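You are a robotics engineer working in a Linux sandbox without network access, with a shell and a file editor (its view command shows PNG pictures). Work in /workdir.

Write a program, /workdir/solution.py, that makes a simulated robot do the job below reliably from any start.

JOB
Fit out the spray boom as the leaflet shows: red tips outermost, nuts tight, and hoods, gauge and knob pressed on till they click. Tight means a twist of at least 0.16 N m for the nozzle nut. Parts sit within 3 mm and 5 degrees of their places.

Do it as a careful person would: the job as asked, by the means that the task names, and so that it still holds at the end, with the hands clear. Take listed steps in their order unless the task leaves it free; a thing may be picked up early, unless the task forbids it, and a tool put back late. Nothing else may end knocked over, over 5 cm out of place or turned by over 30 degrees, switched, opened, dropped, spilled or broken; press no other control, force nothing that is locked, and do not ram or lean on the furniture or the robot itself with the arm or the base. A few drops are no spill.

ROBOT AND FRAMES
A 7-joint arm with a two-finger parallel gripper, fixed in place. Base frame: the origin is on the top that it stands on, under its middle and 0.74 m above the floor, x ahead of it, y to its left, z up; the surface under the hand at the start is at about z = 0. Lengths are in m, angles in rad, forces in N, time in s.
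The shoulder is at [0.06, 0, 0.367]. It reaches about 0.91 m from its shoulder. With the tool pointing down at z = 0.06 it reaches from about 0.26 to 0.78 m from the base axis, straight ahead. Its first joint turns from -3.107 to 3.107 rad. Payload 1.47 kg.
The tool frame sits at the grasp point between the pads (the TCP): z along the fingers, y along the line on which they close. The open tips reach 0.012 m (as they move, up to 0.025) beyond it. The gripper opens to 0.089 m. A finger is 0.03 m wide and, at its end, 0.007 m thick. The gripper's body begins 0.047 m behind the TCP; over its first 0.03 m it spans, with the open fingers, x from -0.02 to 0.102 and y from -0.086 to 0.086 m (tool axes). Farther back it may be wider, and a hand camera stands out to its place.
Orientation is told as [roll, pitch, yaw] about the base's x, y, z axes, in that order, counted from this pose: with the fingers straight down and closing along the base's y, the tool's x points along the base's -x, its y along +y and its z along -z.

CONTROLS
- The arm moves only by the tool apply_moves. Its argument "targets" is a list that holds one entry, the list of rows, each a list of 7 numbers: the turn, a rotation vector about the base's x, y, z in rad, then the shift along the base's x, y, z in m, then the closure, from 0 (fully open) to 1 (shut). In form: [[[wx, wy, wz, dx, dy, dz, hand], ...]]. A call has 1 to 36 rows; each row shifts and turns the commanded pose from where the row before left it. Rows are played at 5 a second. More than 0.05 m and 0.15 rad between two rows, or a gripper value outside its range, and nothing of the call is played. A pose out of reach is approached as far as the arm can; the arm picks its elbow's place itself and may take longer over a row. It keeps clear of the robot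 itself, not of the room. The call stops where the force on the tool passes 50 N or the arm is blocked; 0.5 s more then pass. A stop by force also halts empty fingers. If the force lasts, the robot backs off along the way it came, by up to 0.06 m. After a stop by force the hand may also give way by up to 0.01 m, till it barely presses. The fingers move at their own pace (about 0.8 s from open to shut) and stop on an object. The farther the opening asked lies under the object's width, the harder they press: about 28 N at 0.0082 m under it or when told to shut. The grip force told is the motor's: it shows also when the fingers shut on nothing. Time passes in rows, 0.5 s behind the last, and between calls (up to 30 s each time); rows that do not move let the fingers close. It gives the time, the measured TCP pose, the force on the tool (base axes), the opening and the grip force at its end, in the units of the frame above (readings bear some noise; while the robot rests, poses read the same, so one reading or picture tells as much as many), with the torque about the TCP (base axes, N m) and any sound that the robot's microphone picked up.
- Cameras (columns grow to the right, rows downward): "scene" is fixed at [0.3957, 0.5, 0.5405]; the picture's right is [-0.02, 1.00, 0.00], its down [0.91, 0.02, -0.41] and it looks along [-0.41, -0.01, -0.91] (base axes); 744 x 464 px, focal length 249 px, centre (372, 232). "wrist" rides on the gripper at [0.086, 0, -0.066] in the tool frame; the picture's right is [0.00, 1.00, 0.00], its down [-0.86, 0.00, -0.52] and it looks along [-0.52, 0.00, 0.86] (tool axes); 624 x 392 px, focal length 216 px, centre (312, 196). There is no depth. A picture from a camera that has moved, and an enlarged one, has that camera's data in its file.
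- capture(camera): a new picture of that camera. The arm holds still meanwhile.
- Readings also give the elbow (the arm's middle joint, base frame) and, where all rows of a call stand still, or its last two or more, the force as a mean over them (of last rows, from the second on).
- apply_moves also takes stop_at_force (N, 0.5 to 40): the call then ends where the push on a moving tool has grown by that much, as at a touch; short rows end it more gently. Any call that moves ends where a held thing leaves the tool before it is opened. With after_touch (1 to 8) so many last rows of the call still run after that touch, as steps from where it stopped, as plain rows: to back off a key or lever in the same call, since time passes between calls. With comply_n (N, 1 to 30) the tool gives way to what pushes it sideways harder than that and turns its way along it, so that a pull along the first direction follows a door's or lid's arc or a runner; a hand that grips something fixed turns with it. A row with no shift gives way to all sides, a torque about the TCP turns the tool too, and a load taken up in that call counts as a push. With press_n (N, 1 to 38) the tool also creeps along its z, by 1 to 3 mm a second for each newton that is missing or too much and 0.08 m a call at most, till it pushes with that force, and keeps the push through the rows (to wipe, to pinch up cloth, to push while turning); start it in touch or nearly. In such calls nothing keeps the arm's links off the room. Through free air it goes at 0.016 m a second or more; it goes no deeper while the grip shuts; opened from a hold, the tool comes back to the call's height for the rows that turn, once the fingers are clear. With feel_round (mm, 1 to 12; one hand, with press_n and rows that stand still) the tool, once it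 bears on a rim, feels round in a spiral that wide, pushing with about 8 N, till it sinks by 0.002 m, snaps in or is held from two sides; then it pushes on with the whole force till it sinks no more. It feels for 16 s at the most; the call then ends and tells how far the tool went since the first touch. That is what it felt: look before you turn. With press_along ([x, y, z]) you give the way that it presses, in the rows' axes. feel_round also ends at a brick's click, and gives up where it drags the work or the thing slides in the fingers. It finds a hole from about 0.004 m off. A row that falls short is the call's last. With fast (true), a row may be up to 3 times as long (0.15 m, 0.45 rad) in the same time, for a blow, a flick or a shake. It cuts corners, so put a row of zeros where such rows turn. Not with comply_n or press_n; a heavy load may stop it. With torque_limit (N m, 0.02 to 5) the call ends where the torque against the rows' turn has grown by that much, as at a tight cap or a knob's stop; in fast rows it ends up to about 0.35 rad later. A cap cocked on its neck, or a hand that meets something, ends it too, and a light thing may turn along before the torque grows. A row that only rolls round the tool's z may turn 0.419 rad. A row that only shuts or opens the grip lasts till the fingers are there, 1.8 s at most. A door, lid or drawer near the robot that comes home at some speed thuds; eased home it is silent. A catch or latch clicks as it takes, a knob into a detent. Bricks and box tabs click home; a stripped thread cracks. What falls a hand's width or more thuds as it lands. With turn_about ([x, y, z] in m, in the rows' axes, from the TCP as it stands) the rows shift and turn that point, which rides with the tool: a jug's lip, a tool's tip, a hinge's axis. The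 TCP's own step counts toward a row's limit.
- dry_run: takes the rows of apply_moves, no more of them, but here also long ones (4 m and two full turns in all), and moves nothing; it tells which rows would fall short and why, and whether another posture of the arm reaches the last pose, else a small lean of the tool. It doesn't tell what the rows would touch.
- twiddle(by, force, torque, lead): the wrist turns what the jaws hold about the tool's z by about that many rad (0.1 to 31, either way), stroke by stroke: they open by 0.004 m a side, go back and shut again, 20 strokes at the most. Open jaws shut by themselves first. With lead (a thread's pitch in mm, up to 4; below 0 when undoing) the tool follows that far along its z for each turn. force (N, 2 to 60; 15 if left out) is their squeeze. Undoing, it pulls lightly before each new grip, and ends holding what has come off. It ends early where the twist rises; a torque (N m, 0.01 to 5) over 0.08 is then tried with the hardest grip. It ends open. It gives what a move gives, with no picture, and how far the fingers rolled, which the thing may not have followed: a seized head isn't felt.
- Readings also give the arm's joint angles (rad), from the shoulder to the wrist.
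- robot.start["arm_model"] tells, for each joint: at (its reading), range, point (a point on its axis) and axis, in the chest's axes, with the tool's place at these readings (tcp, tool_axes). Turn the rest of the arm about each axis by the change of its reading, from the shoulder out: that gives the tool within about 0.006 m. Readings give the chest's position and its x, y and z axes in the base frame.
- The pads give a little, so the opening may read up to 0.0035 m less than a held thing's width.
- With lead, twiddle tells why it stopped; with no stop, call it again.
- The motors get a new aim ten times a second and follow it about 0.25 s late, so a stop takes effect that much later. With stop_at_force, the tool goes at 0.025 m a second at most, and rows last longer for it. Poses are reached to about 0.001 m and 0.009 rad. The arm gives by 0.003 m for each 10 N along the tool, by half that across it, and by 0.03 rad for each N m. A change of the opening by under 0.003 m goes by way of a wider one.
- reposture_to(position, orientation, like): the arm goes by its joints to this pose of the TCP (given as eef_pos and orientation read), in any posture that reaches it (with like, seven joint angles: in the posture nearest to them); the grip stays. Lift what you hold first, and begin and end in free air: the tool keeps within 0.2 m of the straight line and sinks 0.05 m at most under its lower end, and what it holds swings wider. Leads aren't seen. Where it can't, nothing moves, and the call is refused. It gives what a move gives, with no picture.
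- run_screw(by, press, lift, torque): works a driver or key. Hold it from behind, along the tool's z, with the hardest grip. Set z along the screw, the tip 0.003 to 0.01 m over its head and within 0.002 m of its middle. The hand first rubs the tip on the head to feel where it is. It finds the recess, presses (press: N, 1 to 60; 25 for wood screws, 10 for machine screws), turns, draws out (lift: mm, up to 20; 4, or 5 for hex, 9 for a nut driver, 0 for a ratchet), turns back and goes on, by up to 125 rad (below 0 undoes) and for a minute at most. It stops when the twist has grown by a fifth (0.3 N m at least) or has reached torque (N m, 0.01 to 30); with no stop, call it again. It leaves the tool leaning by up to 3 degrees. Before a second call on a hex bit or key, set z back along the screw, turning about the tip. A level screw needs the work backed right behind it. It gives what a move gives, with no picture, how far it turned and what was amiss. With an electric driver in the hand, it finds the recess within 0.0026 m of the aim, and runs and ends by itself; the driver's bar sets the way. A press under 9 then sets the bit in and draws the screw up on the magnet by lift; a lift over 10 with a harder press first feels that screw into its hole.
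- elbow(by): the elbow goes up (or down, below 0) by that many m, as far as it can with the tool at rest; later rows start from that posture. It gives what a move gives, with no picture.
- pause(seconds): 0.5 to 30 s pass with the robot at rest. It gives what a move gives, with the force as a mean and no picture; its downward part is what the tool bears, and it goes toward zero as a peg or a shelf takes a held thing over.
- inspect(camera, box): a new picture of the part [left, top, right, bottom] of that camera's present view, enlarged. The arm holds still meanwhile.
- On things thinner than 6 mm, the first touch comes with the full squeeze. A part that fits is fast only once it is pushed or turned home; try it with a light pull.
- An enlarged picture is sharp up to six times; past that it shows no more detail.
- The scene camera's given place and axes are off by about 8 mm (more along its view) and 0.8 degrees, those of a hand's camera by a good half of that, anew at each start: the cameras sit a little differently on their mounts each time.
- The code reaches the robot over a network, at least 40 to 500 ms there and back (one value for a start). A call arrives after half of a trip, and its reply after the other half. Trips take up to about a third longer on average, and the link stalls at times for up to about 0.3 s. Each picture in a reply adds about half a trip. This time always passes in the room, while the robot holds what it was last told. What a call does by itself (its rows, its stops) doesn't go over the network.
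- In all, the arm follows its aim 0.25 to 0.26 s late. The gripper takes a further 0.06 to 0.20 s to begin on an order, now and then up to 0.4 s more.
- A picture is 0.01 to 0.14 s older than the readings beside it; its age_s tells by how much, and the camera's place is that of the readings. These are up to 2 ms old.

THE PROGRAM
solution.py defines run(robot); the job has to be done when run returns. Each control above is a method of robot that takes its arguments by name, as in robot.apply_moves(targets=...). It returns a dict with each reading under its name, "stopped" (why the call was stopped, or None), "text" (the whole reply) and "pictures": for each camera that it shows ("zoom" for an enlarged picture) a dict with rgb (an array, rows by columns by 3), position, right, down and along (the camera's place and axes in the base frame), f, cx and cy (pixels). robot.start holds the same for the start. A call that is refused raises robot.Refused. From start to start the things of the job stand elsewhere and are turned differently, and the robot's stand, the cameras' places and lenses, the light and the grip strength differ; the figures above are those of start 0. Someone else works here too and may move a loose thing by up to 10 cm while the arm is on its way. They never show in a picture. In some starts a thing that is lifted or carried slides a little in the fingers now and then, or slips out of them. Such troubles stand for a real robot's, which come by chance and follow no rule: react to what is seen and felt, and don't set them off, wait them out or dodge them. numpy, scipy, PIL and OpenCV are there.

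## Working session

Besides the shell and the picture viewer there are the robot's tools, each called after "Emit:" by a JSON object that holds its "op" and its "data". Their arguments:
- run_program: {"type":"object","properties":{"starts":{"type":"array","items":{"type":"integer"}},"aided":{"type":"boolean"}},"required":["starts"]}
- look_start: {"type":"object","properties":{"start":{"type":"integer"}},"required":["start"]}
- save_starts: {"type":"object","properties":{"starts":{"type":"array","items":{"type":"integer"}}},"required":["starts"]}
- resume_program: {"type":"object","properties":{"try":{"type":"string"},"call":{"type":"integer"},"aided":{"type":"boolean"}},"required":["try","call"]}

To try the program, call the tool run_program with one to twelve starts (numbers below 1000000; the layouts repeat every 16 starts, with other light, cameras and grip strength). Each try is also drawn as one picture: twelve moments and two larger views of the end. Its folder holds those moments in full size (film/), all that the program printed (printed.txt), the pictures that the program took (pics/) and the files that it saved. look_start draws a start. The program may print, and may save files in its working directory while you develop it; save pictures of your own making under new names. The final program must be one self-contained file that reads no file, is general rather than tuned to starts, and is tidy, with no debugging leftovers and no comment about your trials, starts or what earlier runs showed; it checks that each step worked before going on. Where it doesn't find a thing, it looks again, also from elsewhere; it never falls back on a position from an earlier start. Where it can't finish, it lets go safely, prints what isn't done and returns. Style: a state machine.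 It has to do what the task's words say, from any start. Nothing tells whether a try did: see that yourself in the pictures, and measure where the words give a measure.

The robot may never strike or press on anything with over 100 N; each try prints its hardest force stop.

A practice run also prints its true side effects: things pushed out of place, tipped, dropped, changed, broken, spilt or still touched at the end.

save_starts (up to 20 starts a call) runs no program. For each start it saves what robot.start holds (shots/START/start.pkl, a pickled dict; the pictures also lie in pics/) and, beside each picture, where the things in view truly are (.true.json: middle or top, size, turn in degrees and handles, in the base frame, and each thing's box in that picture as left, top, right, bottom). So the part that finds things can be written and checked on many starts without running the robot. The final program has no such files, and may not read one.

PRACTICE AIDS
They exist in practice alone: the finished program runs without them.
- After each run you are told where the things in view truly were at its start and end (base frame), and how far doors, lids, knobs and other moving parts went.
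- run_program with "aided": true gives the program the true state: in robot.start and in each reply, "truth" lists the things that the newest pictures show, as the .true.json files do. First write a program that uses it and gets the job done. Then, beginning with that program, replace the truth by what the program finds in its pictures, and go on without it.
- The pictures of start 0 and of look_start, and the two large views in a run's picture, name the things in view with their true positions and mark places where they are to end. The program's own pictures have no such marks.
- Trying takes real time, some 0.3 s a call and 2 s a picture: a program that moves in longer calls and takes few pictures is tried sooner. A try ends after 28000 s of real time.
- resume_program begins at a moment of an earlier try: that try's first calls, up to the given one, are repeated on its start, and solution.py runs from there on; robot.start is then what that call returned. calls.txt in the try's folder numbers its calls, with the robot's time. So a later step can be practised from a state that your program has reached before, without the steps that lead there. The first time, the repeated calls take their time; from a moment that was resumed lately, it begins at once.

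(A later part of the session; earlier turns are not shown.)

Emit:
{"op": "run_program", "data": {"starts": [3032,3033,3034,3035,3036,3037,3038,3039,3040,3041,3042,3043]}}

```text
start 3032: the program ran to its end; ended at 1378 s after 797 calls; force stops 0; side effects: none; picture: runs/049_start3032/film.png
truly, at the start (base frame, m): gauze strainer middle [0.274, 0.669, 0.013], turned -81.0 degrees; red spray tip middle [0.214, 0.386, 0.01], turned 156.0 degrees; gauze strainer middle [0.066, 0.654, 0.013], turned -170.0 degrees; blue spray tip middle [0.206, 0.432, 0.01], turned 120.0 degrees; gauze strainer middle [0.353, 0.548, 0.013], turned -132.0 degrees; gauze strainer middle [0.232, 0.496, 0.013], turned -7.0 degrees; red spray tip middle [0.06, 0.328, 0.01], turned -173.0 degrees; nozzle nut middle [0.235, 0.571, 0.011], turned 24.0 degrees; drift hood middle [0.468, 0.696, 0.025], turned 152.0 degrees; nozzle nut middle [0.199, 0.659, 0.011], turned -170.0 degrees; drift hood middle [0.357, 0.649, 0.025], turned -67.0 degrees; nozzle nut middle [0.182, -0.211, 0.011], turned -103.0 degrees; drift hood middle [0.391, -0.147, 0.025], turned -146.0 degrees; nozzle nut middle [0.235, -0.062, 0.011], turned 3.0 degrees; drift hood middle [0.289, -0.142, 0.025], turned 69.0 degrees; pressure gauge middle [0.082, 0.496, 0.018], turned -40.0 degrees
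truly, at the end (base frame, m): red spray tip middle [0.28, 0.49, 0.077], turned 129.0 degrees; blue spray tip middle [0.28, 0.35, 0.077], turned 179.0 degrees; blue spray tip middle [0.28, 0.21, 0.077], turned 131.0 degrees; red spray tip middle [0.28, 0.07, 0.077], turned 114.0 degrees; nozzle nut middle [0.28, 0.49, 0.069], turned 12.0 degrees; drift hood middle [0.28, 0.49, 0.068], turned 161.0 degrees; nozzle nut middle [0.28, 0.35, 0.069], turned 170.0 degrees; drift hood middle [0.28, 0.35, 0.068], turned -76.0 degrees; nozzle nut middle [0.28, 0.21, 0.069], turned 2.0 degrees; drift hood middle [0.28, 0.21, 0.068], turned -78.0 degrees; drift hood middle [0.28, 0.07, 0.068], turned 121.0 degrees; pressure gauge middle [0.28, 0.28, 0.064], turned -74.0 degrees; tap knob middle [0.36, 0.28, 0.065], turned 159.0 degrees; boom pipe middle [0.343, 0.28, 0.041], turned -90.0 degrees; leaflet middle [0.578, 0.397, 0.133], turned -89.0 degrees
The boom is fitted out.

start 3033: the program ran to its end; ended at 1446 s after 815 calls; force stops 0; side effects: none; picture: runs/049_start3033/film.png
truly, at the start (base frame, m): gauze strainer middle [0.42, 0.471, 0.013], turned 169.0 degrees; red spray tip middle [0.46, 0.199, 0.01], turned -53.0 degrees; gauze strainer middle [0.422, 0.359, 0.013], turned -154.0 degrees; blue spray tip middle [0.475, 0.396, 0.01], turned -6.0 degrees; gauze strainer middle [0.539, 0.414, 0.013], turned -80.0 degrees; blue spray tip middle [0.195, -0.248, 0.01], turned -178.0 degrees; gauze strainer middle [0.366, 0.292, 0.013], turned -104.0 degrees; red spray tip middle [0.15, -0.067, 0.01], turned -12.0 degrees; nozzle nut middle [0.548, 0.297, 0.011], turned 47.0 degrees; drift hood middle [0.774, 0.312, 0.025],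 turned 13.0 degrees; nozzle nut middle [0.379, 0.149, 0.011], turned 13.0 degrees; drift hood middle [0.737, 0.208, 0.025], turned -150.0 degrees; nozzle nut middle [0.095, -0.307, 0.011], turned 31.0 degrees; drift hood middle [0.4, -0.299, 0.025], turned -103.0 degrees; nozzle nut middle [0.274, -0.289, 0.011], turned 98.0 degrees; drift hood middle [0.059, -0.236, 0.025], turned -51.0 degrees
truly, at the end (base frame, m): blue spray tip middle [0.445, 0.12, 0.077], turned -32.0 degrees; red spray tip middle [0.247, -0.078, 0.077], turned -47.0 degrees; drift hood middle [0.544, 0.219, 0.068], turned 11.0 degrees; nozzle nut middle [0.445, 0.12, 0.069], turned 90.0 degrees; drift hood middle [0.445, 0.12, 0.068], turned -147.0 degrees; nozzle nut middle [0.247, -0.078, 0.069], turned 88.0 degrees; drift hood middle [0.247, -0.078, 0.068], turned 9.0 degrees; nozzle nut middle [0.346, 0.021, 0.069], turned 156.0 degrees; drift hood middle [0.346, 0.021, 0.068], turned 46.0 degrees; pressure gauge middle [0.396, 0.071, 0.064], turned -130.0 degrees; tap knob middle [0.452, 0.014, 0.065], turned -122.0 degrees; boom pipe middle [0.44, 0.026, 0.041], turned -135.0 degrees; leaflet middle [0.6, -0.116, 0.133], turned -137.0 degrees
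The boom is fitted out.

start 3034: the program ran to its end; ended at 1407 s after 830 calls; force stops 0; side effects: none; picture: runs/049_start3034/film.png
truly, at the start (base frame, m): gauze strainer middle [0.323, 0.682, 0.013], turned -33.0 degrees; red spray tip middle [0.099, 0.249, 0.01], turned -66.0 degrees; gauze strainer middle [0.454, 0.563, 0.013], turned -17.0 degrees; blue spray tip middle [0.284, 0.034, 0.01], turned 134.0 degrees; gauze strainer middle [0.271, 0.499, 0.013], turned -22.0 degrees; blue spray tip middle [0.272, -0.036, 0.01], turned 6.0 degrees; gauze strainer middle [0.241, 0.324, 0.013], turned -19.0 degrees; red spray tip middle [0.136, 0.261, 0.01], turned 137.0 degrees; nozzle nut middle [0.155, 0.522, 0.011], turned 106.0 degrees; drift hood middle [0.396, 0.564, 0.025], turned -1.0 degrees; nozzle nut middle [0.389, 0.485, 0.011], turned -12.0 degrees; drift hood middle [0.039, 0.481, 0.025], turned -5.0 degrees; nozzle nut middle [0.212, -0.267, 0.011], turned 158.0 degrees; drift hood middle [0.337, -0.126, 0.025], turned 23.0 degrees; nozzle nut middle [0.52, -0.132, 0.011], turned -174.0 degrees; drift hood middle [0.379, -0.229, 0.025], turned -62.0 degrees
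truly, at the end (base frame, m): red spray tip middle [0.33, -0.031, 0.077], turned -156.0 degrees; blue spray tip middle [0.33, 0.249, 0.077], turned 174.0 degrees; blue spray tip middle [0.33, 0.109, 0.077], turned 32.0 degrees; red spray tip middle [0.33, 0.389, 0.077], turned 124.0 degrees; nozzle nut middle [0.33, 0.249, 0.069], turned 60.0 degrees; drift hood middle [0.33, 0.389, 0.068], turned -5.0 degrees; nozzle nut middle [0.33, 0.389, 0.069], turned -33.0 degrees; drift hood middle [0.33, 0.249, 0.068], turned -60.0 degrees; drift hood middle [0.33, 0.109, 0.068], turned 97.0 degrees; nozzle nut middle [0.33, 0.109, 0.069], turned -133.0 degrees; drift hood middle [0.33, -0.031, 0.068], turned -31.0 degrees; pressure gauge middle [0.33, 0.179, 0.064], turned 54.0 degrees; tap knob middle [0.41, 0.179, 0.065], turned -122.0 degrees; boom pipe middle [0.393, 0.179, 0.041], turned -90.0 degrees; leaflet middle [0.607, 0.174, 0.133], turned -89.0 degrees
The boom is fitted out.

start 3035: the program ran to its end; ended at 1559 s after 808 calls; force stops 0; side effects: none; picture: runs/049_start3035/film.png
truly, at the start (base frame, m): gauze strainer middle [0.168, 0.617, 0.013], turned -173.0 degrees; red spray tip middle [0.274, 0.24, 0.007], turned -98.0 degrees; gauze strainer middle [0.268, 0.092, 0.013], turned -84.0 degrees; blue spray tip middle [0.154, 0.31, 0.01], turned -52.0 degrees; gauze strainer middle [0.127, 0.449, 0.013], turned 137.0 degrees; blue spray tip middle [0.465, -0.062, 0.01], turned 148.0 degrees; gauze strainer middle [0.268, 0.561, 0.013], turned 173.0 degrees; red spray tip middle [0.173, -0.195, 0.01], turned -6.0 degrees; nozzle nut middle [0.109, 0.586, 0.011], turned -59.0 degrees; drift hood middle [0.415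, 0.604, 0.025], turned 45.0 degrees; nozzle nut middle [0.349, 0.526, 0.011], turned -115.0 degrees; drift hood middle [0.255, 0.316, 0.025], turned -162.0 degrees; nozzle nut middle [0.253, 0.173, 0.011], turned -39.0 degrees; drift hood middle [0.506, -0.197, 0.025], turned 166.0 degrees; nozzle nut middle [0.56, -0.104, 0.011], turned -18.0 degrees; drift hood middle [0.22, -0.122, 0.025], turned 24.0 degrees
truly, at the end (base frame, m): red spray tip middle [0.33, 0.44, 0.077], turned 47.0 degrees; blue spray tip middle [0.33, 0.3, 0.077], turned -72.0 degrees; blue spray tip middle [0.33, 0.16, 0.077], turned -176.0 degrees; red spray tip middle [0.33, 0.02, 0.077], turned 60.0 degrees; nozzle nut middle [0.33, 0.44, 0.068], turned -133.0 degrees; drift hood middle [0.33, 0.44, 0.068], turned 45.0 degrees; nozzle nut middle [0.33, 0.3, 0.069], turned -161.0 degrees; drift hood middle [0.33, 0.3, 0.068], turned -157.0 degrees; nozzle nut middle [0.33, 0.16, 0.069], turned -172.0 degrees; drift hood middle [0.329, 0.02, 0.068], turned -162.0 degrees; nozzle nut middle [0.329, 0.02, 0.069], turned 0.0 degrees; drift hood middle [0.33, 0.16, 0.068], turned 92.0 degrees; pressure gauge middle [0.33, 0.23, 0.064], turned -93.0 degrees; tap knob middle [0.41, 0.23, 0.065], turned 171.0 degrees; boom pipe middle [0.392, 0.23, 0.041], turned -90.0 degrees; leaflet middle [0.618, 0.233, 0.133], turned -94.0 degrees
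pick: the part is not between the fingers
The boom is fitted out.

start 3036: the program ran to its end; ended at 1490 s after 822 calls; force stops 0; side effects: none; picture: runs/049_start3036/film.png
truly, at the start (base frame, m): gauze strainer middle [0.3, -0.082, 0.013], turned 0.0 degrees; red spray tip middle [0.326, 0.092, 0.01], turned -39.0 degrees; gauze strainer middle [0.586, 0.075, 0.013], turned 178.0 degrees; blue spray tip middle [0.451, 0.064, 0.01], turned -10.0 degrees; gauze strainer middle [0.208, -0.149, 0.013], turned 87.0 degrees; blue spray tip middle [0.396, 0.004, 0.01], turned 173.0 degrees; gauze strainer middle [0.53, 0.108, 0.013], turned -142.0 degrees; red spray tip middle [0.124, -0.359, 0.01], turned -151.0 degrees; nozzle nut middle [0.527, 0.168, 0.011], turned 21.0 degrees; drift hood middle [0.294, 0.183, 0.025], turned 5.0 degrees; nozzle nut middle [0.544, 0.338, 0.011], turned 27.0 degrees; drift hood middle [0.656, 0.336, 0.025], turned 102.0 degrees; nozzle nut middle [0.146, -0.32, 0.011], turned 59.0 degrees; drift hood middle [0.347, -0.441, 0.025], turned -131.0 degrees; nozzle nut middle [-0.008, -0.306, 0.011], turned -173.0 degrees; drift hood middle [0.177, -0.524, 0.025], turned -63.0 degrees
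truly, at the end (base frame, m): blue spray tip middle [0.41, -0.057, 0.077], turned 34.0 degrees; blue spray tip middle [0.311, -0.155, 0.077], turned -178.0 degrees; red spray tip middle [0.212, -0.254, 0.077], turned -117.0 degrees; drift hood middle [0.509, 0.042, 0.068], turned -27.0 degrees; nozzle nut middle [0.41, -0.057, 0.069], turned -22.0 degrees; drift hood middle [0.41, -0.057, 0.068], turned 63.0 degrees; nozzle nut middle [0.311, -0.156, 0.069], turned 141.0 degrees; drift hood middle [0.311, -0.156, 0.068], turned -106.0 degrees; nozzle nut middle [0.212, -0.254, 0.069], turned -125.0 degrees; drift hood middle [0.212, -0.254, 0.068], turned -44.0 degrees; pressure gauge middle [0.36, -0.106, 0.064], turned 40.0 degrees; tap knob middle [0.417, -0.163, 0.065], turned -105.0 degrees; boom pipe middle [0.405, -0.151, 0.041], turned -135.0 degrees; leaflet middle [0.609, -0.274, 0.133], turned -125.0 degrees
The boom is fitted out.

start 3037: the program ran to its end; ended at 779 s after 328 calls; force stops 0; side effects: none; picture: runs/049_start3037/film.png
truly, at the start (base frame, m): gauze strainer middle [0.285, 0.382, 0.013], turned -14.0 degrees; red spray tip middle [0.158, 0.253, 0.01], turned -178.0 degrees; gauze strainer middle [0.419, 0.499, 0.013], turned -94.0 degrees; blue spray tip middle [0.281, 0.285, 0.01], turned -30.0 degrees; gauze strainer middle [0.076, 0.555, 0.013], turned -49.0 degrees; blue spray tip middle [0.262, -0.282, 0.01], turned -26.0 degrees; gauze strainer middle [0.28, 0.242, 0.013], turned -109.0 degrees; red spray tip middle [0.247, 0.142, 0.01], turned -123.0 degrees; nozzle nut middle [0.432, 0.637, 0.011], turned 24.0 degrees; drift hood middle [0.149, 0.516, 0.025], turned -176.0 degrees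; nozzle nut middle [0.248, 0.458, 0.011], turned -67.0 degrees; drift hood middle [0.212, 0.734, 0.025], turned 35.0 degrees; nozzle nut middle [0.581, -0.125, 0.011], turned 26.0 degrees; drift hood middle [0.446, -0.136, 0.025], turned 11.0 degrees; nozzle nut middle [0.352, -0.089, 0.011], turned -10.0 degrees; drift hood middle [0.221, -0.119, 0.025], turned 103.0 degrees
truly, at the end (base frame, m): gauze strainer middle [0.285, 0.382, 0.013], turned -14.0 degrees; red spray tip middle [0.158, 0.253, 0.01], turned -178.0 degrees; gauze strainer middle [0.419, 0.499, 0.013], turned -94.0 degrees; blue spray tip middle [0.281, 0.285, 0.01], turned -30.0 degrees; blue spray tip middle [0.262, -0.282, 0.01], turned -26.0 degrees; gauze strainer middle [0.28, 0.242, 0.013], turned -109.0 degrees; red spray tip middle [0.247, 0.142, 0.01], turned -123.0 degrees; nozzle nut middle [0.432, 0.637, 0.011], turned 24.0 degrees; drift hood middle [0.149, 0.516, 0.025], turned -176.0 degrees; nozzle nut middle [0.248, 0.458, 0.011], turned -67.0 degrees; drift hood middle [0.212, 0.734, 0.025], turned 35.0 degrees; nozzle nut middle [0.581, -0.125, 0.011], turned 26.0 degrees; drift hood middle [0.446, -0.136, 0.025], turned 11.0 degrees; nozzle nut middle [0.352, -0.089, 0.011], turned -10.0 degrees; drift hood middle [0.221, -0.119, 0.025], turned 103.0 degrees; pressure gauge middle [0.104, 0.378, 0.018], turned 67.0 degrees
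Not done: strainer on nozzle 1, strainer on nozzle 2, strainer on nozzle 3, strainer on nozzle 4, red tip on nozzle 1, red tip on nozzle 4, blue tip on nozzle 2, blue tip on nozzle 3, nut on nozzle 1, nut on nozzle 2, nut on nozzle 3, nut on nozzle 4, hood on nozzle 1, hood on nozzle 2, hood on nozzle 3, hood on nozzle 4, gauge on tee, knob on tap

start 3038: the program ran to its end; ended at 1670 s after 874 calls; force stops 0; side effects: none; picture: runs/049_start3038/film.png
truly, at the start (base frame, m): gauze strainer middle [0.738, 0.21, 0.013], turned 57.0 degrees; red spray tip middle [0.364, 0.162, 0.01], turned 154.0 degrees; gauze strainer middle [0.195, -0.03, 0.013], turned 178.0 degrees; blue spray tip middle [0.229, 0.026, 0.01], turned -33.0 degrees; gauze strainer middle [0.578, 0.071, 0.013], turned -42.0 degrees; blue spray tip middle [0.36, -0.035, 0.01], turned 68.0 degrees; gauze strainer middle [0.348, 0.292, 0.013], turned 127.0 degrees; red spray tip middle [0.014, -0.215, 0.01], turned -118.0 degrees; nozzle nut middle [0.418, 0.188, 0.011], turned -117.0 degrees; drift hood middle [0.656, 0.126, 0.025], turned -3.0 degrees; nozzle nut middle [0.392, 0.248, 0.011], turned -102.0 degrees; drift hood middle [0.616, 0.256, 0.025], turned 31.0 degrees; nozzle nut middle [0.074, -0.277, 0.011], turned 158.0 degrees; drift hood middle [0.163, -0.319, 0.025], turned 124.0 degrees; nozzle nut middle [0.303, -0.457, 0.011], turned 69.0 degrees; drift hood middle [0.066, -0.417, 0.025], turned 45.0 degrees
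truly, at the end (base frame, m): blue spray tip middle [0.31, -0.155, 0.077], turned -73.0 degrees; blue spray tip middle [0.41, -0.057, 0.077], turned 105.0 degrees; red spray tip middle [0.212, -0.254, 0.077], turned -73.0 degrees; drift hood middle [0.409, -0.057, 0.068], turned -24.0 degrees; nozzle nut middle [0.409, -0.057, 0.068], turned 123.0 degrees; drift hood middle [0.508, 0.042, 0.068], turned 14.0 degrees; nozzle nut middle [0.31, -0.156, 0.069], turned -143.0 degrees; drift hood middle [0.211, -0.255, 0.068], turned -176.0 degrees; nozzle nut middle [0.211, -0.255, 0.068], turned -44.0 degrees; drift hood middle [0.31, -0.156, 0.068], turned 104.0 degrees; pressure gauge middle [0.36, -0.106, 0.064], turned -104.0 degrees; tap knob middle [0.416, -0.163, 0.065], turned -82.0 degrees; boom pipe middle [0.404, -0.151, 0.041], turned -135.0 degrees; leaflet middle [0.552, -0.354, 0.133], turned -133.0 degrees
The boom is fitted out.

start 3039: the program ran to its end; ended at 1508 s after 828 calls; force stops 0; side effects: none; picture: runs/049_start3039/film.png
truly, at the start (base frame, m): gauze strainer middle [0.454, 0.218, 0.013], turned -25.0 degrees; red spray tip middle [0.17, -0.044, 0.01], turned -49.0 degrees; gauze strainer middle [0.76, 0.065, 0.013], turned -130.0 degrees; blue spray tip middle [0.156, -0.181, 0.01], turned 43.0 degrees; blue spray tip middle [0.128, -0.285, 0.01], turned 54.0 degrees; gauze strainer middle [0.433, 0.035, 0.013], turned -118.0 degrees; red spray tip middle [0.269, -0.087, 0.01], turned 165.0 degrees; nozzle nut middle [0.767, 0.331, 0.011], turned 121.0 degrees; drift hood middle [0.499, 0.281, 0.025], turned 82.0 degrees; nozzle nut middle [0.486, 0.095, 0.011], turned 85.0 degrees; drift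 hood middle [0.626, 0.242, 0.025], turned -69.0 degrees; nozzle nut middle [0.322, -0.342, 0.011], turned -44.0 degrees; drift hood middle [0.395, -0.391, 0.025], turned 71.0 degrees; nozzle nut middle [0.222, -0.26, 0.011], turned 16.0 degrees; drift hood middle [0.161, -0.435, 0.025], turned -123.0 degrees; pressure gauge middle [0.283, 0.115, 0.018], turned 113.0 degrees
truly, at the end (base frame, m): blue spray tip middle [0.382, -0.085, 0.077], turned 91.0 degrees; blue spray tip middle [0.48, 0.015, 0.077], turned 131.0 degrees; red spray tip middle [0.283, -0.184, 0.077], turned 163.0 degrees; drift hood middle [0.48, 0.014, 0.068], turned 46.0 degrees; nozzle nut middle [0.48, 0.014, 0.069], turned 130.0 degrees; drift hood middle [0.579, 0.113, 0.068], turned -78.0 degrees; nozzle nut middle [0.283, -0.184, 0.068], turned -119.0 degrees; drift hood middle [0.283, -0.184, 0.068], turned 81.0 degrees; nozzle nut middle [0.381, -0.085, 0.069], turned 61.0 degrees; drift hood middle [0.381, -0.085, 0.068], turned -59.0 degrees; pressure gauge middle [0.431, -0.035, 0.064], turned 96.0 degrees; tap knob middle [0.487, -0.092, 0.065], turned 164.0 degrees; boom pipe middle [0.475, -0.08, 0.041], turned -135.0 degrees; leaflet middle [0.651, -0.212, 0.133], turned -130.0 degrees
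pick: the part is not between the fingers
The boom is fitted out.

start 3040: the program ran to its end; ended at 950 s after 378 calls; force stops 0; side effects: none; picture: runs/049_start3040/film.png
truly, at the start (base frame, m): gauze strainer middle [0.435, 0.566, 0.013], turned -162.0 degrees; red spray tip middle [0.09, 0.33, 0.01], turned 85.0 degrees; gauze strainer middle [0.188, 0.745, 0.013], turned 49.0 degrees; blue spray tip middle [0.278, 0.463, 0.01], turned 63.0 degrees; gauze strainer middle [0.277, 0.352, 0.013], turned -41.0 degrees; gauze strainer middle [0.156, 0.345, 0.013], turned -23.0 degrees; red spray tip middle [0.275, 0.221, 0.01], turned 106.0 degrees; nozzle nut middle [0.407, 0.682, 0.011], turned -34.0 degrees; drift hood middle [0.337, 0.58, 0.025], turned 124.0 degrees; nozzle nut middle [0.154, 0.701, 0.011], turned -168.0 degrees; drift hood middle [0.113, 0.426, 0.025], turned 133.0 degrees; nozzle nut middle [0.266, -0.221, 0.011], turned 39.0 degrees; drift hood middle [0.378, -0.055, 0.025], turned -90.0 degrees; nozzle nut middle [0.224, -0.165, 0.011], turned -176.0 degrees; drift hood middle [0.289, -0.083, 0.025], turned -106.0 degrees; pressure gauge middle [0.273, 0.132, 0.018], turned -2.0 degrees
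truly, at the end (base frame, m): gauze strainer middle [0.435, 0.566, 0.013], turned -162.0 degrees; red spray tip middle [0.09, 0.33, 0.01], turned 85.0 degrees; gauze strainer middle [0.188, 0.745, 0.013], turned 49.0 degrees; blue spray tip middle [0.278, 0.463, 0.01], turned 63.0 degrees; gauze strainer middle [0.33, 0.35, 0.06], turned -14.0 degrees; gauze strainer middle [0.156, 0.345, 0.013], turned -23.0 degrees; red spray tip middle [0.275, 0.221, 0.01], turned 106.0 degrees; nozzle nut middle [0.407, 0.682, 0.011], turned -34.0 degrees; drift hood middle [0.337, 0.58, 0.025], turned 124.0 degrees; nozzle nut middle [0.154, 0.701, 0.011], turned -168.0 degrees; nozzle nut middle [0.266, -0.221, 0.011], turned 39.0 degrees; drift hood middle [0.378, -0.055, 0.025], turned -90.0 degrees; nozzle nut middle [0.224, -0.165, 0.011], turned -176.0 degrees; drift hood middle [0.289, -0.083, 0.025], turned -106.0 degrees; pressure gauge middle [0.273, 0.132, 0.018], turned -2.0 degrees; tap knob middle [0.451, -0.045, 0.01], turned 104.0 degrees
pick: the part is not between the fingers
Not done: strainer on nozzle 1, strainer on nozzle 2, strainer on nozzle 4, red tip on nozzle 1, red tip on nozzle 4, blue tip on nozzle 2, blue tip on nozzle 3, nut on nozzle 1, nut on nozzle 2, nut on nozzle 3, nut on nozzle 4, hood on nozzle 1, hood on nozzle 2, hood on nozzle 3, hood on nozzle 4, gauge on tee, knob on tap

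start 3041: the program ran to its end; ended at 1436 s after 817 calls; force stops 0; side effects: none; picture: runs/049_start3041/film.png
truly, at the start (base frame, m): gauze strainer middle [0.672, 0.08, 0.013], turned 143.0 degrees; red spray tip middle [0.308, -0.02, 0.01], turned 10.0 degrees; gauze strainer middle [0.622, 0.185, 0.013], turned -83.0 degrees; blue spray tip middle [0.289, 0.183, 0.01], turned -74.0 degrees; gauze strainer middle [0.508, 0.177, 0.013], turned -84.0 degrees; blue spray tip middle [0.336, 0.008, 0.01], turned -106.0 degrees; gauze strainer middle [0.365, 0.065, 0.013], turned 165.0 degrees; red spray tip middle [0.294, 0.023, 0.01], turned -72.0 degrees; nozzle nut middle [0.688, 0.308, 0.011], turned -96.0 degrees; drift hood middle [0.522, 0.299, 0.025], turned 173.0 degrees; nozzle nut middle [0.312, 0.274, 0.011], turned -91.0 degrees; drift hood middle [0.742, 0.137, 0.025], turned 56.0 degrees; nozzle nut middle [0.041, -0.335, 0.011], turned 40.0 degrees; drift hood middle [0.057, -0.233, 0.025], turned -110.0 degrees; nozzle nut middle [0.211, -0.315, 0.011], turned 63.0 degrees; drift hood middle [-0.065, -0.349, 0.025], turned -14.0 degrees
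truly, at the end (base frame, m): blue spray tip middle [0.41, 0.014, 0.077], turned -111.0 degrees; blue spray tip middle [0.311, -0.085, 0.077], turned -84.0 degrees; red spray tip middle [0.212, -0.184, 0.077], turned -76.0 degrees; nozzle nut middle [0.41, 0.014, 0.068], turned 145.0 degrees; drift hood middle [0.509, 0.113, 0.068], turned 154.0 degrees; drift hood middle [0.41, 0.014, 0.068], turned 50.0 degrees; nozzle nut middle [0.212, -0.184, 0.068], turned 43.0 degrees; drift hood middle [0.311, -0.085, 0.068], turned -35.0 degrees; nozzle nut middle [0.311, -0.085, 0.068], turned 18.0 degrees; drift hood middle [0.212, -0.184, 0.068], turned 45.0 degrees; pressure gauge middle [0.361, -0.036, 0.064], turned 31.0 degrees; tap knob middle [0.417, -0.092, 0.065], turned 72.0 degrees; boom pipe middle [0.405, -0.08, 0.041], turned -135.0 degrees; leaflet middle [0.541, -0.289, 0.133], turned -145.0 degrees
The boom is fitted out.

start 3042: the program ran to its end; ended at 1374 s after 822 calls; force stops 0; side effects: none; picture: runs/049_start3042/film.png
truly, at the start (base frame, m): gauze strainer middle [0.509, 0.346, 0.013], turned -9.0 degrees; red spray tip middle [0.134, -0.194, 0.01], turned -73.0 degrees; gauze strainer middle [0.32, 0.289, 0.013], turned -104.0 degrees; blue spray tip middle [0.487, 0.165, 0.01], turned 151.0 degrees; gauze strainer middle [0.716, 0.205, 0.013], turned -119.0 degrees; blue spray tip middle [0.259, 0.164, 0.01], turned 62.0 degrees; gauze strainer middle [0.432, 0.107, 0.013], turned 134.0 degrees; red spray tip middle [0.385, -0.318, 0.01], turned -153.0 degrees; nozzle nut middle [0.659, 0.274, 0.011], turned -86.0 degrees; drift hood middle [0.81, 0.217, 0.025], turned 72.0 degrees; nozzle nut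 middle [0.461, 0.397, 0.011], turned -103.0 degrees; drift hood middle [0.55, 0.444, 0.025], turned -169.0 degrees; nozzle nut middle [0.147, -0.28, 0.011], turned 25.0 degrees; drift hood middle [0.206, -0.219, 0.025], turned 106.0 degrees; nozzle nut middle [0.179, 0.067, 0.011], turned 170.0 degrees; drift hood middle [0.076, -0.312, 0.025], turned -75.0 degrees
truly, at the end (base frame, m): blue spray tip middle [0.48, 0.085, 0.077], turned -149.0 degrees; blue spray tip middle [0.381, -0.014, 0.077], turned 17.0 degrees; red spray tip middle [0.282, -0.113, 0.077], turned -136.0 degrees; drift hood middle [0.48, 0.085, 0.068], turned 66.0 degrees; nozzle nut middle [0.48, 0.085, 0.069], turned -133.0 degrees; drift hood middle [0.579, 0.184, 0.068], turned 165.0 degrees; nozzle nut middle [0.282, -0.113, 0.068], turned 3.0 degrees; drift hood middle [0.282, -0.113, 0.068], turned 138.0 degrees; nozzle nut middle [0.381, -0.014, 0.069], turned 136.0 degrees; drift hood middle [0.381, -0.014, 0.068], turned 9.0 degrees; pressure gauge middle [0.431, 0.036, 0.064], turned 171.0 degrees; tap knob middle [0.487, -0.021, 0.065], turned 58.0 degrees; boom pipe middle [0.475, -0.009, 0.041], turned -135.0 degrees; leaflet middle [0.656, -0.152, 0.133], turned -133.0 degrees
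The boom is fitted out.

start 3043: the program ran to its end; ended at 1557 s after 809 calls; force stops 0; side effects: none; picture: runs/049_start3043/film.png
truly, at the start (base frame, m): gauze strainer middle [0.602, 0.247, 0.013], turned 165.0 degrees; red spray tip middle [0.402, 0.071, 0.01], turned -4.0 degrees; gauze strainer middle [0.424, 0.33, 0.013], turned -140.0 degrees; blue spray tip middle [0.345, 0.23, 0.01], turned 35.0 degrees; gauze strainer middle [0.71, 0.204, 0.013], turned -79.0 degrees; blue spray tip middle [0.212, -0.094, 0.01], turned -145.0 degrees; gauze strainer middle [0.393, 0.248, 0.013], turned 20.0 degrees; red spray tip middle [0.152, -0.092, 0.01], turned 116.0 degrees; nozzle nut middle [0.413, 0.383, 0.011], turned -48.0 degrees; drift hood middle [0.695, 0.326, 0.025], turned 44.0 degrees; nozzle nut middle [0.495, 0.175, 0.011], turned 48.0 degrees; drift hood middle [0.776, 0.235, 0.025], turned -122.0 degrees; nozzle nut middle [0.34, -0.341, 0.011], turned -69.0 degrees; drift hood middle [0.187, -0.206, 0.025], turned 128.0 degrees; nozzle nut middle [0.088, -0.15, 0.011], turned -24.0 degrees; drift hood middle [0.167, -0.325, 0.025], turned -61.0 degrees
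truly, at the end (base frame, m): blue spray tip middle [0.48, 0.084, 0.077], turned 9.0 degrees; red spray tip middle [0.283, -0.113, 0.077], turned 76.0 degrees; nozzle nut middle [0.48, 0.085, 0.068], turned -144.0 degrees; drift hood middle [0.48, 0.085, 0.068], turned 30.0 degrees; drift hood middle [0.579, 0.184, 0.068], turned -119.0 degrees; nozzle nut middle [0.381, -0.014, 0.069], turned 10.0 degrees; drift hood middle [0.381, -0.014, 0.068], turned -174.0 degrees; nozzle nut middle [0.282, -0.113, 0.068], turned -11.0 degrees; drift hood middle [0.282, -0.113, 0.068], turned -14.0 degrees; pressure gauge middle [0.431, 0.035, 0.064], turned -50.0 degrees; tap knob middle [0.488, -0.021, 0.065], turned -23.0 degrees; boom pipe middle [0.475, -0.009, 0.041], turned -135.0 degrees; leaflet middle [0.603, -0.215, 0.133], turned -144.0 degrees
pick: the part is not between the fingers
The boom is fitted out.
```

```bash
cd /workdir; ls; ls dev src; wc -l src/*; ls runs | tail -15
```

```text
__pycache__
dev
pics
runs
shots
solution.py
src
src_v1
src_v2
src_v3
src_v4
src_v5
src_v6
src_v7
src_v8
src_v9
start0
v
dev:
base.py
cal0.npy
cal1.py
cal2.py
cases.pkl
cases.py
clean.sh
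clean_v1.py
clean_v8.py
clean_v9.py
dbg.py
drops.py
e1.py
e2.py
e3.py
e4.py
e5.py
e6.py
e7.py
e8.py
e9.py
ed.py
ev.py
holdstats.py
kin.py
lay.py
lay2.py
lg.sh
lib.py
m1.py
m2.py
m3.py
mk.sh
mkres.py
mkx.py
mont.py
names.py
pio.py
rims.py
show.py
smoke.py
stats.py
t1.py
t10.py
t11.py
t12.py
t13.py
t14.py
t15.py
t16.py
t17.py
t18.py
t19.py
t2.py
t20.py
t21.py
t22.py
t23.py
t24.py
t25.py
t26.py
t27.py
t28.py
t29.py
t3.py
t30.py
t31.py
t32.py
t33.py
t34.py
t35.py
t36.py
t37.py
t38.py
t39.py
t4.py
t40.py
t41.py
t42.py
t43.py
t44.py
t45.py
t46.py
t47.py
t48.py
t49.py
t5.py
t50.py
t51.py
t52.py
t53.py
t54.py
t55.py
t56.py
t57.py
t58.py
t59.py
t6.py
t60.py
t61.py
t62.py
t7.py
t8.py
t9.py
x1.py
x2.py
x3.py
x_drop.py
x_res.py
x_search.py

src:
a_head.py
b_world.py
c_arm.py
d_eye.py
e_find.py
f_fit.py
g_move.py
h_scout.py
i_plan.py
j_job.py
   115 src/a_head.py
   243 src/b_world.py
   218 src/c_arm.py
   165 src/d_eye.py
   122 src/e_find.py
   139 src/f_fit.py
   151 src/g_move.py
   192 src/h_scout.py
   238 src/i_plan.py
   402 src/j_job.py
  1985 total
046_start3020
047_start3020
048_start3020
049_start3032
049_start3033
049_start3034
049_start3035
049_start3036
049_start3037
049_start3038
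049_start3039
049_start3040
049_start3041
049_start3042
049_start3043
```

```bash
cd /workdir; cat src/e_find.py
```

```text
# ---------------------------------------------------------------- finding things by their colour

SHOWING = {"white": [STRAINER, GAUGE], "red": [RED_TIP, KNOB], "blue": [BLUE_TIP], "yellow": [NUT], "green": [HOOD],
           "black": [GAUGE]}


def table_colour(views, bench):
    """The table's colour, as logarithms; it serves as the white balance."""
    cells = bench.boom.out(table_grid((-0.1, 0.2), 0.3, 0.015, 0))
    return np.median(np.concatenate([view.sample(view.logs(2), cells)[view.shows(cells)] for view in views]), 0)


def colour_mask(view, colour, table):
    """Which pixels have one of the parts' colours."""
    logs = view.logs(0.7) - table.astype(np.float32)
    redder, yellower = logs[..., 0] - logs[..., 1], logs[..., 1] - logs[..., 2]
    return {"red": (redder - 0.5 * np.maximum(yellower, 0) > 0.33) & (logs[..., 0] > -1.3),
            "blue": (redder + yellower < -0.65) & (yellower < -0.3),
            "green": (0.5 * yellower - redder > 0.2) & (redder < -0.1) & (yellower > -0.08),
            "yellow": yellower - 2 * abs(redder - 0.07) > 0.25,
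            "white": (redder + yellower < -0.1) & (logs[..., 2] > 0.05),
            "black": (redder + yellower < -0.05) & (redder > -0.15) & (logs[..., 0] < -0.55)}[colour]


def bright_spots(view):
    blue = view.rgb[..., 2]
    around = cv2.medianBlur(np.maximum(blue, int(0.85 * np.percentile(blue, 60))), 91)
    return view.logs(0.7)[..., 2] - np.log(around + 10.0) > 0.17


def find_leaflet(views, bench):
    """The leaflet's frame, from the white sheet's lower edge and the lower part of its sides."""
    along, up = np.linspace(-0.2, 0.2, 21), np.linspace(0.01, 0.13, 10)
    edge = np.array([(0, y, 0) for y in along] + [(0, side * 0.21, z) for z in up for side in (-1, 1)])
    inward = np.array([(0, 0, 1)] * len(along) + [(0, -side, 0) for _ in up for side in (-1, 1)])
    lean = turn([0, 1, 0], LEAFLET_LEAN)
    whites = [view.logs(1) @ np.float32([-1, 0, 2]) for view in views]
    best = np.array([0.2, 0.0, 0.0])
    for steps, counts, width in (([0.007, 0.012, 0.04], [12, 22, 8], 0.012), ([0.002, 0.003, 0.01], [5, 5, 5], 0.004)):
        ticks = [middle + step * np.arange(-count, count + 1) for middle, step, count in zip(best, steps, counts)]
        guesses = np.stack(np.meshgrid(*ticks), -1).reshape(-1, 3)
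        axes = Rot.from_rotvec(guesses[:, 2:] * UP).as_matrix() @ lean
        inside, outside = (bench.boom.out((edge + side * inward) @ axes.transpose(0, 2, 1) + guesses[:, None] * [1, 1, 0])
                           for side in (width, -width))
        steps_seen, seen = 0, 0.5
        for view, white in zip(views, whites):
            shown = view.shows(inside) & view.shows(outside)
            steps_seen += shown * np.clip((view.sample(white, inside) - view.sample(white, outside)) / 0.2, -1, 1)
            seen += shown
        scores = (steps_seen / seen).mean(1)
        best = guesses[scores.argmax()]
    DEBUG("leaflet", best, scores.max())
    return Pose(bench.boom.out([*best[:2], 0]), bench.boom.R @ turn(UP, best[2])) if scores.max() > 0.3 else None


def paint(view, part, coats):
    """A picture of a part's tones, the farther coats first."""
    rise = (view.camera.p - part.at(0)) @ part.axis
    picture = np.zeros(view.rgb.shape[:2], np.float32)
    for rings, tone in sorted(coats, key=lambda coat: -abs(coat[0][:, 0].mean() - rise)):
        pixels = view.pixels(ring_points(part.at(0), part.axis, rings, 32).reshape(-1, 3)).clip(-2000, 2000)
        cv2.fillConvexPoly(picture, cv2.convexHull((16 * pixels).astype(np.int32)), tone, shift=4)
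    return picture


def silhouette(view, part):
    """The pixels that a part covers."""
    return paint(view, part, [(rings, 1) for rings in part.kind.rings.reshape(-1, 2, 2)]) > 0


def find_parts(view, bench, table):
    """The loose parts that a picture shows from above, roughly placed."""
    def on_open_table(mask):
        points = view.at_height(np.argwhere(mask)[:, ::-1], 0.002)
        hidden = view.behind_hand(points, 2 * MM) | bench.hides(view.camera.p, points, bench.loose(), 5 * MM, wood=False)
        mask[mask] = bench.on_table(points) & ~hidden
        return mask

    def stands_out(blob):
        around = on_open_table(cv2.dilate(blob, np.ones((15, 15))) > cv2.dilate(blob, np.ones((7, 7))))
        blue = view.rgb[..., 2]
        return around.any() and np.percentile(blue[blob > 0], 80) > 1.15 * np.percentile(blue[around], 93)

    found = []
    for colour, kinds in SHOWING.items():
        mask = colour_mask(view, colour, table) & (colour != "white" or bright_spots(view))
        mask = on_open_table(mask).astype(np.uint8)
        mask = cv2.morphologyEx(mask, cv2.MORPH_CLOSE, np.ones((3, 3)))
        for contour in cv2.findContours(mask, cv2.RETR_EXTERNAL, cv2.CHAIN_APPROX_SIMPLE)[0]:
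            if cv2.contourArea(contour) > 6:
                blob = cv2.drawContours(np.zeros_like(mask), [contour], 0, 1, cv2.FILLED)
                if colour != "white" or stands_out(blob):
                    found += parts_in_blob(view, np.argwhere(blob)[:, ::-1], kinds)
    return [part for part in found if not any(is_spot_on(part, other, view.camera.p) for other in found)]


def is_spot_on(part, other, eye):
    """Whether a seeming part is only a glint on another, or a patch within a larger one."""
    offset = other.middle - part.middle
    glint = part.kind is STRAINER and np.linalg.norm(offset) < other.kind.span + 2 * MM
    within = np.linalg.norm(np.cross(offset, unit(part.middle - eye))) < 0.8 * other.kind.radius
    return other.kind is not STRAINER and (glint or (within and part.kind.span < other.kind.span))


def parts_in_blob(view, pixels, kinds):
    """Tell from a patch of colour how many parts it is, and whether the small or the large kind."""
    ray = view.at_height(pixels.mean(0), 0.02) - view.camera.p
    area = len(pixels) * (ray @ view.camera.R[:, 2]) ** 3 / np.linalg.norm(ray) / view.f ** 2
    kind = kinds[-1] if area > 480 * MM ** 2 else kinds[0]
    height = kind.height * (0.95 if kind.colour == "white" else 0.55)

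    def part_at(pixels):
        return Part(kind, view.at_height(pixels.mean(0), height) + (kind.height / 2 - height) * UP)

    share = len(pixels) / max(silhouette(view, part_at(pixels)).sum(), 1)
    cut_off = pixels.min() == 0 or (pixels == view.size - 1).any()
    if unit(ray)[2] > -0.62 or cut_off or not (0.1 if kind is STRAINER else 0.25) < share < 3.5:
        return []
    longest = np.linalg.eigh(np.cov(pixels.T))[1][:, 1]
    return [part_at(piece) for piece in np.array_split(pixels[np.argsort(pixels @ longest)], max(1, int(share + 0.35)))]
```

```bash
cd /workdir; cat src/h_scout.py
```

```text
# ---------------------------------------------------------------- looking round

CLOSE_LOOK = 0.21   # the camera's distance from a part that is measured
GOOD_FIT = 0.66
FAIR_FIT = 0.48
FAINT_FIT = 0.38    # enough for a part that the fingers half cover
RESTING = freedom(3, 0.01, 1e-4)    # on a level surface
SEATED = freedom(0.5, 2, 0.01)
ANYHOW = freedom(3, 2, 0.15)
ALL_TILTS = np.radians(np.arange(0, 181, 20))


class Scout:
    """Moves the camera about and keeps the knowledge of the bench up to date."""

    def __init__(self, eye, pilot, bench):
        self.eye, self.pilot, self.bench = eye, pilot, bench
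        self.views = []
        self.table = None

    def look_from(self, place, target, roll=None):
        """A list with the picture from a place given in the boom's frame; empty if it is out of reach."""
        boom = self.bench.boom
        return [self.eye.look()] if self.pilot.point_camera(boom.out(place), boom.out(target), roll) else []

    def overviews(self, scene):
        yield View(scene, camera_of(scene))
        for bearing in (0, 0.9, -0.9, 1.8, -1.8):
            if self.pilot.point_camera(0.42 * level(bearing) + 0.46 * UP, 0.36 * level(bearing)):
                yield self.eye.look()

    def find_boom(self, scene):
        """Guess the cradle's place from an overview, and confirm it from straight above."""
        for overview in self.overviews(scene):
            guess, _ = find_cradle(overview, (0.1, 0), 0.6, np.radians(np.arange(0, 360, 5)), 0.008)
            self.bench.place_boom(guess)
            for view in self.look_from([-0.02, 0.04, 0.4], [-0.02, 0.04, 0]):
                frame, clearness = find_cradle(view, guess.p, 0.07, guess.yaw + np.radians(np.arange(-6, 7)), 0.003)
                DEBUG("cradle", frame.p, frame.yaw, clearness)
                if clearness > 0.6:
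                    self.bench.place_boom(frame)
                    self.views = [view]
                    return True
            self.bench.boom, self.bench.parts = None, []
        return False

    def calibrate(self):
        """Fit the camera's mount to all views so far; gives the number of views that agree."""
        self.eye.mount_error, frame, agreeing = calibrate(self.views, self.bench.boom, self.eye.mount_error)
        self.bench.place_boom(frame)
        return agreeing

    def plainly_shown(self, view, points, without=()):
        """Which points a picture shows steeply from above, with nothing in front of them."""
        return (view.shows(points, 20) & (unit(view.camera.p - points)[:, 2] > 0.75) & ~view.behind_hand(points, 8 * MM)
                & ~self.bench.hides(view.camera.p, points, without))

    def take_stock(self, view):
        """Bring the list of loose parts up to date with a picture."""
        unmatched = self.bench.loose()
        for seen in find_parts(view, self.bench, self.table):
            sight = unit(seen.middle - view.camera.p)
            misses = {known: np.linalg.norm(np.cross(known.middle - seen.middle, sight))
                      for known in self.bench.loose() if known.kind.colour == seen.kind.colour}
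            known = min(misses, key=misses.get, default=None)
            if known is None or misses[known] > max(known.kind.span, seen.kind.span) + 5 * MM:
                self.bench.parts.append(seen)
                continue
            unmatched = [part for part in unmatched if part is not known]
            plain = self.plainly_shown(view, seen.skin() + 2 * MM * UP, [known]).mean() > 0.9
            if (plain or seen.kind.span > known.kind.span) and (not known.measured or misses[known] > 0.6 * known.kind.span):
                known.become(seen, measured=False)
        for part in unmatched:
            if self.plainly_shown(view, part.skin() + 2 * MM * UP, [part]).all() and not part.measured:
                self.bench.parts.remove(part)

    def search(self, near, enough, height=0.33, seen_already=()):
        """Look over the table, outward from a place, till enough(distance of the nearest unseen spot) holds."""
        bench = self.bench
        cells = bench.boom.out(table_grid((0, 0), 0.68, 0.02, 0.02).reshape(-1, 3))
        cells = cells[bench.on_table(cells) & (bench.distance(cells, bench.loose()) > 0.006)
                      & (np.linalg.norm(cells, axis=1) < 0.9) & (unit(cells)[:, 0] > -0.9)]
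        for view in seen_already:
            self.take_stock(view)
            cells = cells[~self.plainly_shown(view, cells, bench.loose())]
        while len(cells) and not enough(np.linalg.norm(cells - near, axis=1).min()):
            first = cells[np.linalg.norm(cells - near, axis=1).argmin()]
            around = cells[np.linalg.norm(cells - first, axis=1) < 0.45 * height]
            target = around[np.linalg.norm(around - around.mean(0), axis=1).argmin()]
            if self.pilot.watch(Part(RED_TIP, target), height, (0, 0.35, 0.6)):
                view = self.eye.look()
                self.take_stock(view)
                self.views.append(view)
                cells = cells[~self.plainly_shown(view, cells, bench.loose())]
            cells = cells[np.linalg.norm(cells - target, axis=1) > 0.05]
            DEBUG("search", bench.boom.into(target), len(cells), [len(bench.loose(k)) for k in KINDS])

    def edges_of(self, part):
        return Edges(self.eye.look_at(part.middle, part.kind.span + 0.015), self.bench, part)

    def from_two_sides(self, part, first=()):
        """Close pictures of a part from above and from aside; the first may be there already."""
        edges = list(first)
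        for slants in ((0, 0.3, 0.55), (0.6, 0.8, 0.4))[len(edges):]:
            if self.pilot.watch(part, CLOSE_LOOK, slants, [e.view.camera.p for e in edges]):
                edges.append(self.edges_of(part))
        if not edges:
            raise Unable("no place to look from")
        return edges

    def best_fit(self, edges, *search):
        """The best fitting guess and its score, which is lowered where the part's colour is missing."""
        fit, score = measure(edges, *search)
        coloured = [colour_mask(e.view, fit.kind.colour, self.table)[paint(e.view, fit, fit.kind.coats) > 0] for e in edges]
        score *= min(1, 4 * max((pixels.mean() for pixels in coloured if len(pixels)), default=1))
        DEBUG("fit", getattr(fit.kind, "name", "post"), len(edges), fit.middle, score, DEBUG_TRUTH(fit))
        DEBUG_KEEP("fit", fit, edges, score)
        return fit, score

    def likeliest(self, edges, searches):
        """Go through searches till one fits well. A later one has more ways to fit by chance, so it has to fit better."""
        found = []
        for search in searches:
            found.append(self.best_fit(edges, *search))
            if found[-1][1] > GOOD_FIT:
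                break
        return found[np.argmax([score - 0.035 * rank for rank, (_, score) in enumerate(found)])]

    def loose_searches(self, part):
        """A loose part stands, lies or leans; or else it is the other kind of that colour."""
        floor = self.bench.highest_floor(part)
        for kind in sorted((kind for kind in KINDS if kind.colour == part.kind.colour), key=lambda kind: kind is not part.kind):
            for tilts in ([0, np.pi], kind.tilts):
                yield resting_guesses(kind, part.middle, tilts), RESTING, 0.014, (0, PLANK_TOP) if floor else (0,)
            yield resting_guesses(kind, part.middle, ALL_TILTS), ANYHOW, 0.014, np.arange(0, floor + 0.003, 0.002), 8

    def seat_searches(self, part):
        """A part on its seat is in line with it, or perched."""
        kind, place = part.kind, self.bench.seat(part.seat)
        lifts = np.arange(kind.home, 0.083, 0.0015)
        yield resting_guesses(kind, place, [0]), freedom(1, 3, 0.01), 0.002, lifts
        yield resting_guesses(kind, place, ALL_TILTS[:4]), ANYHOW, 0.008, lifts, 8

    def study(self, part):
        """Measure how a loose part stands or lies; tells whether it is there."""
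        if not self.pilot.watch(part, CLOSE_LOOK, (0, 0.3, 0.55, 0.8)):
            return False
        self.take_stock(self.eye.look())
        if part not in self.bench.parts:
            return False
        fit, score = self.likeliest(self.from_two_sides(part, [self.edges_of(part)]), self.loose_searches(part))
        if score > FAIR_FIT:
            part.become(fit, measured=fit.kind is part.kind)
            self.bench.drop_doubles(part)
            if part.kind is NUT and abs(part.axis[2]) < 0.5:
                self.tell_ends_apart(part)
        return score > FAIR_FIT

    def tell_ends_apart(self, part):
        """From the side a lying nut looks alike both ways round, so look into one of its ends."""
        for along in (1.2, -1.2, 0.7, -0.7):
            place = part.middle + CLOSE_LOOK * unit(UP + along * part.axis)
            if not self.bench.hides(place, part.middle[None], [part]).any() and self.pilot.point_camera(place, part.middle):
                fit, _ = self.best_fit([self.edges_of(part)], [part, replace(part, axis=-part.axis)], RESTING, 0.002)
                part.axis = part.axis * np.sign(fit.axis @ part.axis)
                return

    def study_on_seat(self, part):
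        """Measure how a part sits or is perched on its seat; tells whether it is there."""
        fit, score = self.likeliest(self.from_two_sides(part), self.seat_searches(part))
        if score > FAIR_FIT:
            part.become(fit)
        return score > FAIR_FIT

    def confirm(self, part, leeway, lifts=(0,), least=FAIR_FIT):
        """Measure a part anew from where the camera is; tells whether it is as thought."""
        fit, score = self.best_fit([self.edges_of(part)], [part], leeway, 0.002, lifts)
        if score > least:
            part.become(fit)
        return score > least

    def measure_seats(self, seats):
        """Correct the places of those seats that are in doubt, by the uppermost thing on each."""
        for seat in seats:
            post, top = self.bench.stack(seat)[0], self.bench.stack(seat)[-1]
            if not post.measured:
                fit, score = self.best_fit(self.from_two_sides(top), [top], RESTING, 0.002)
                DEBUG("seat", seat, (fit.middle - top.middle) * 1000)
                post.measured = score > FAIR_FIT
                self.bench.shift_seat(seat, post.measured * (fit.middle - top.middle))
```

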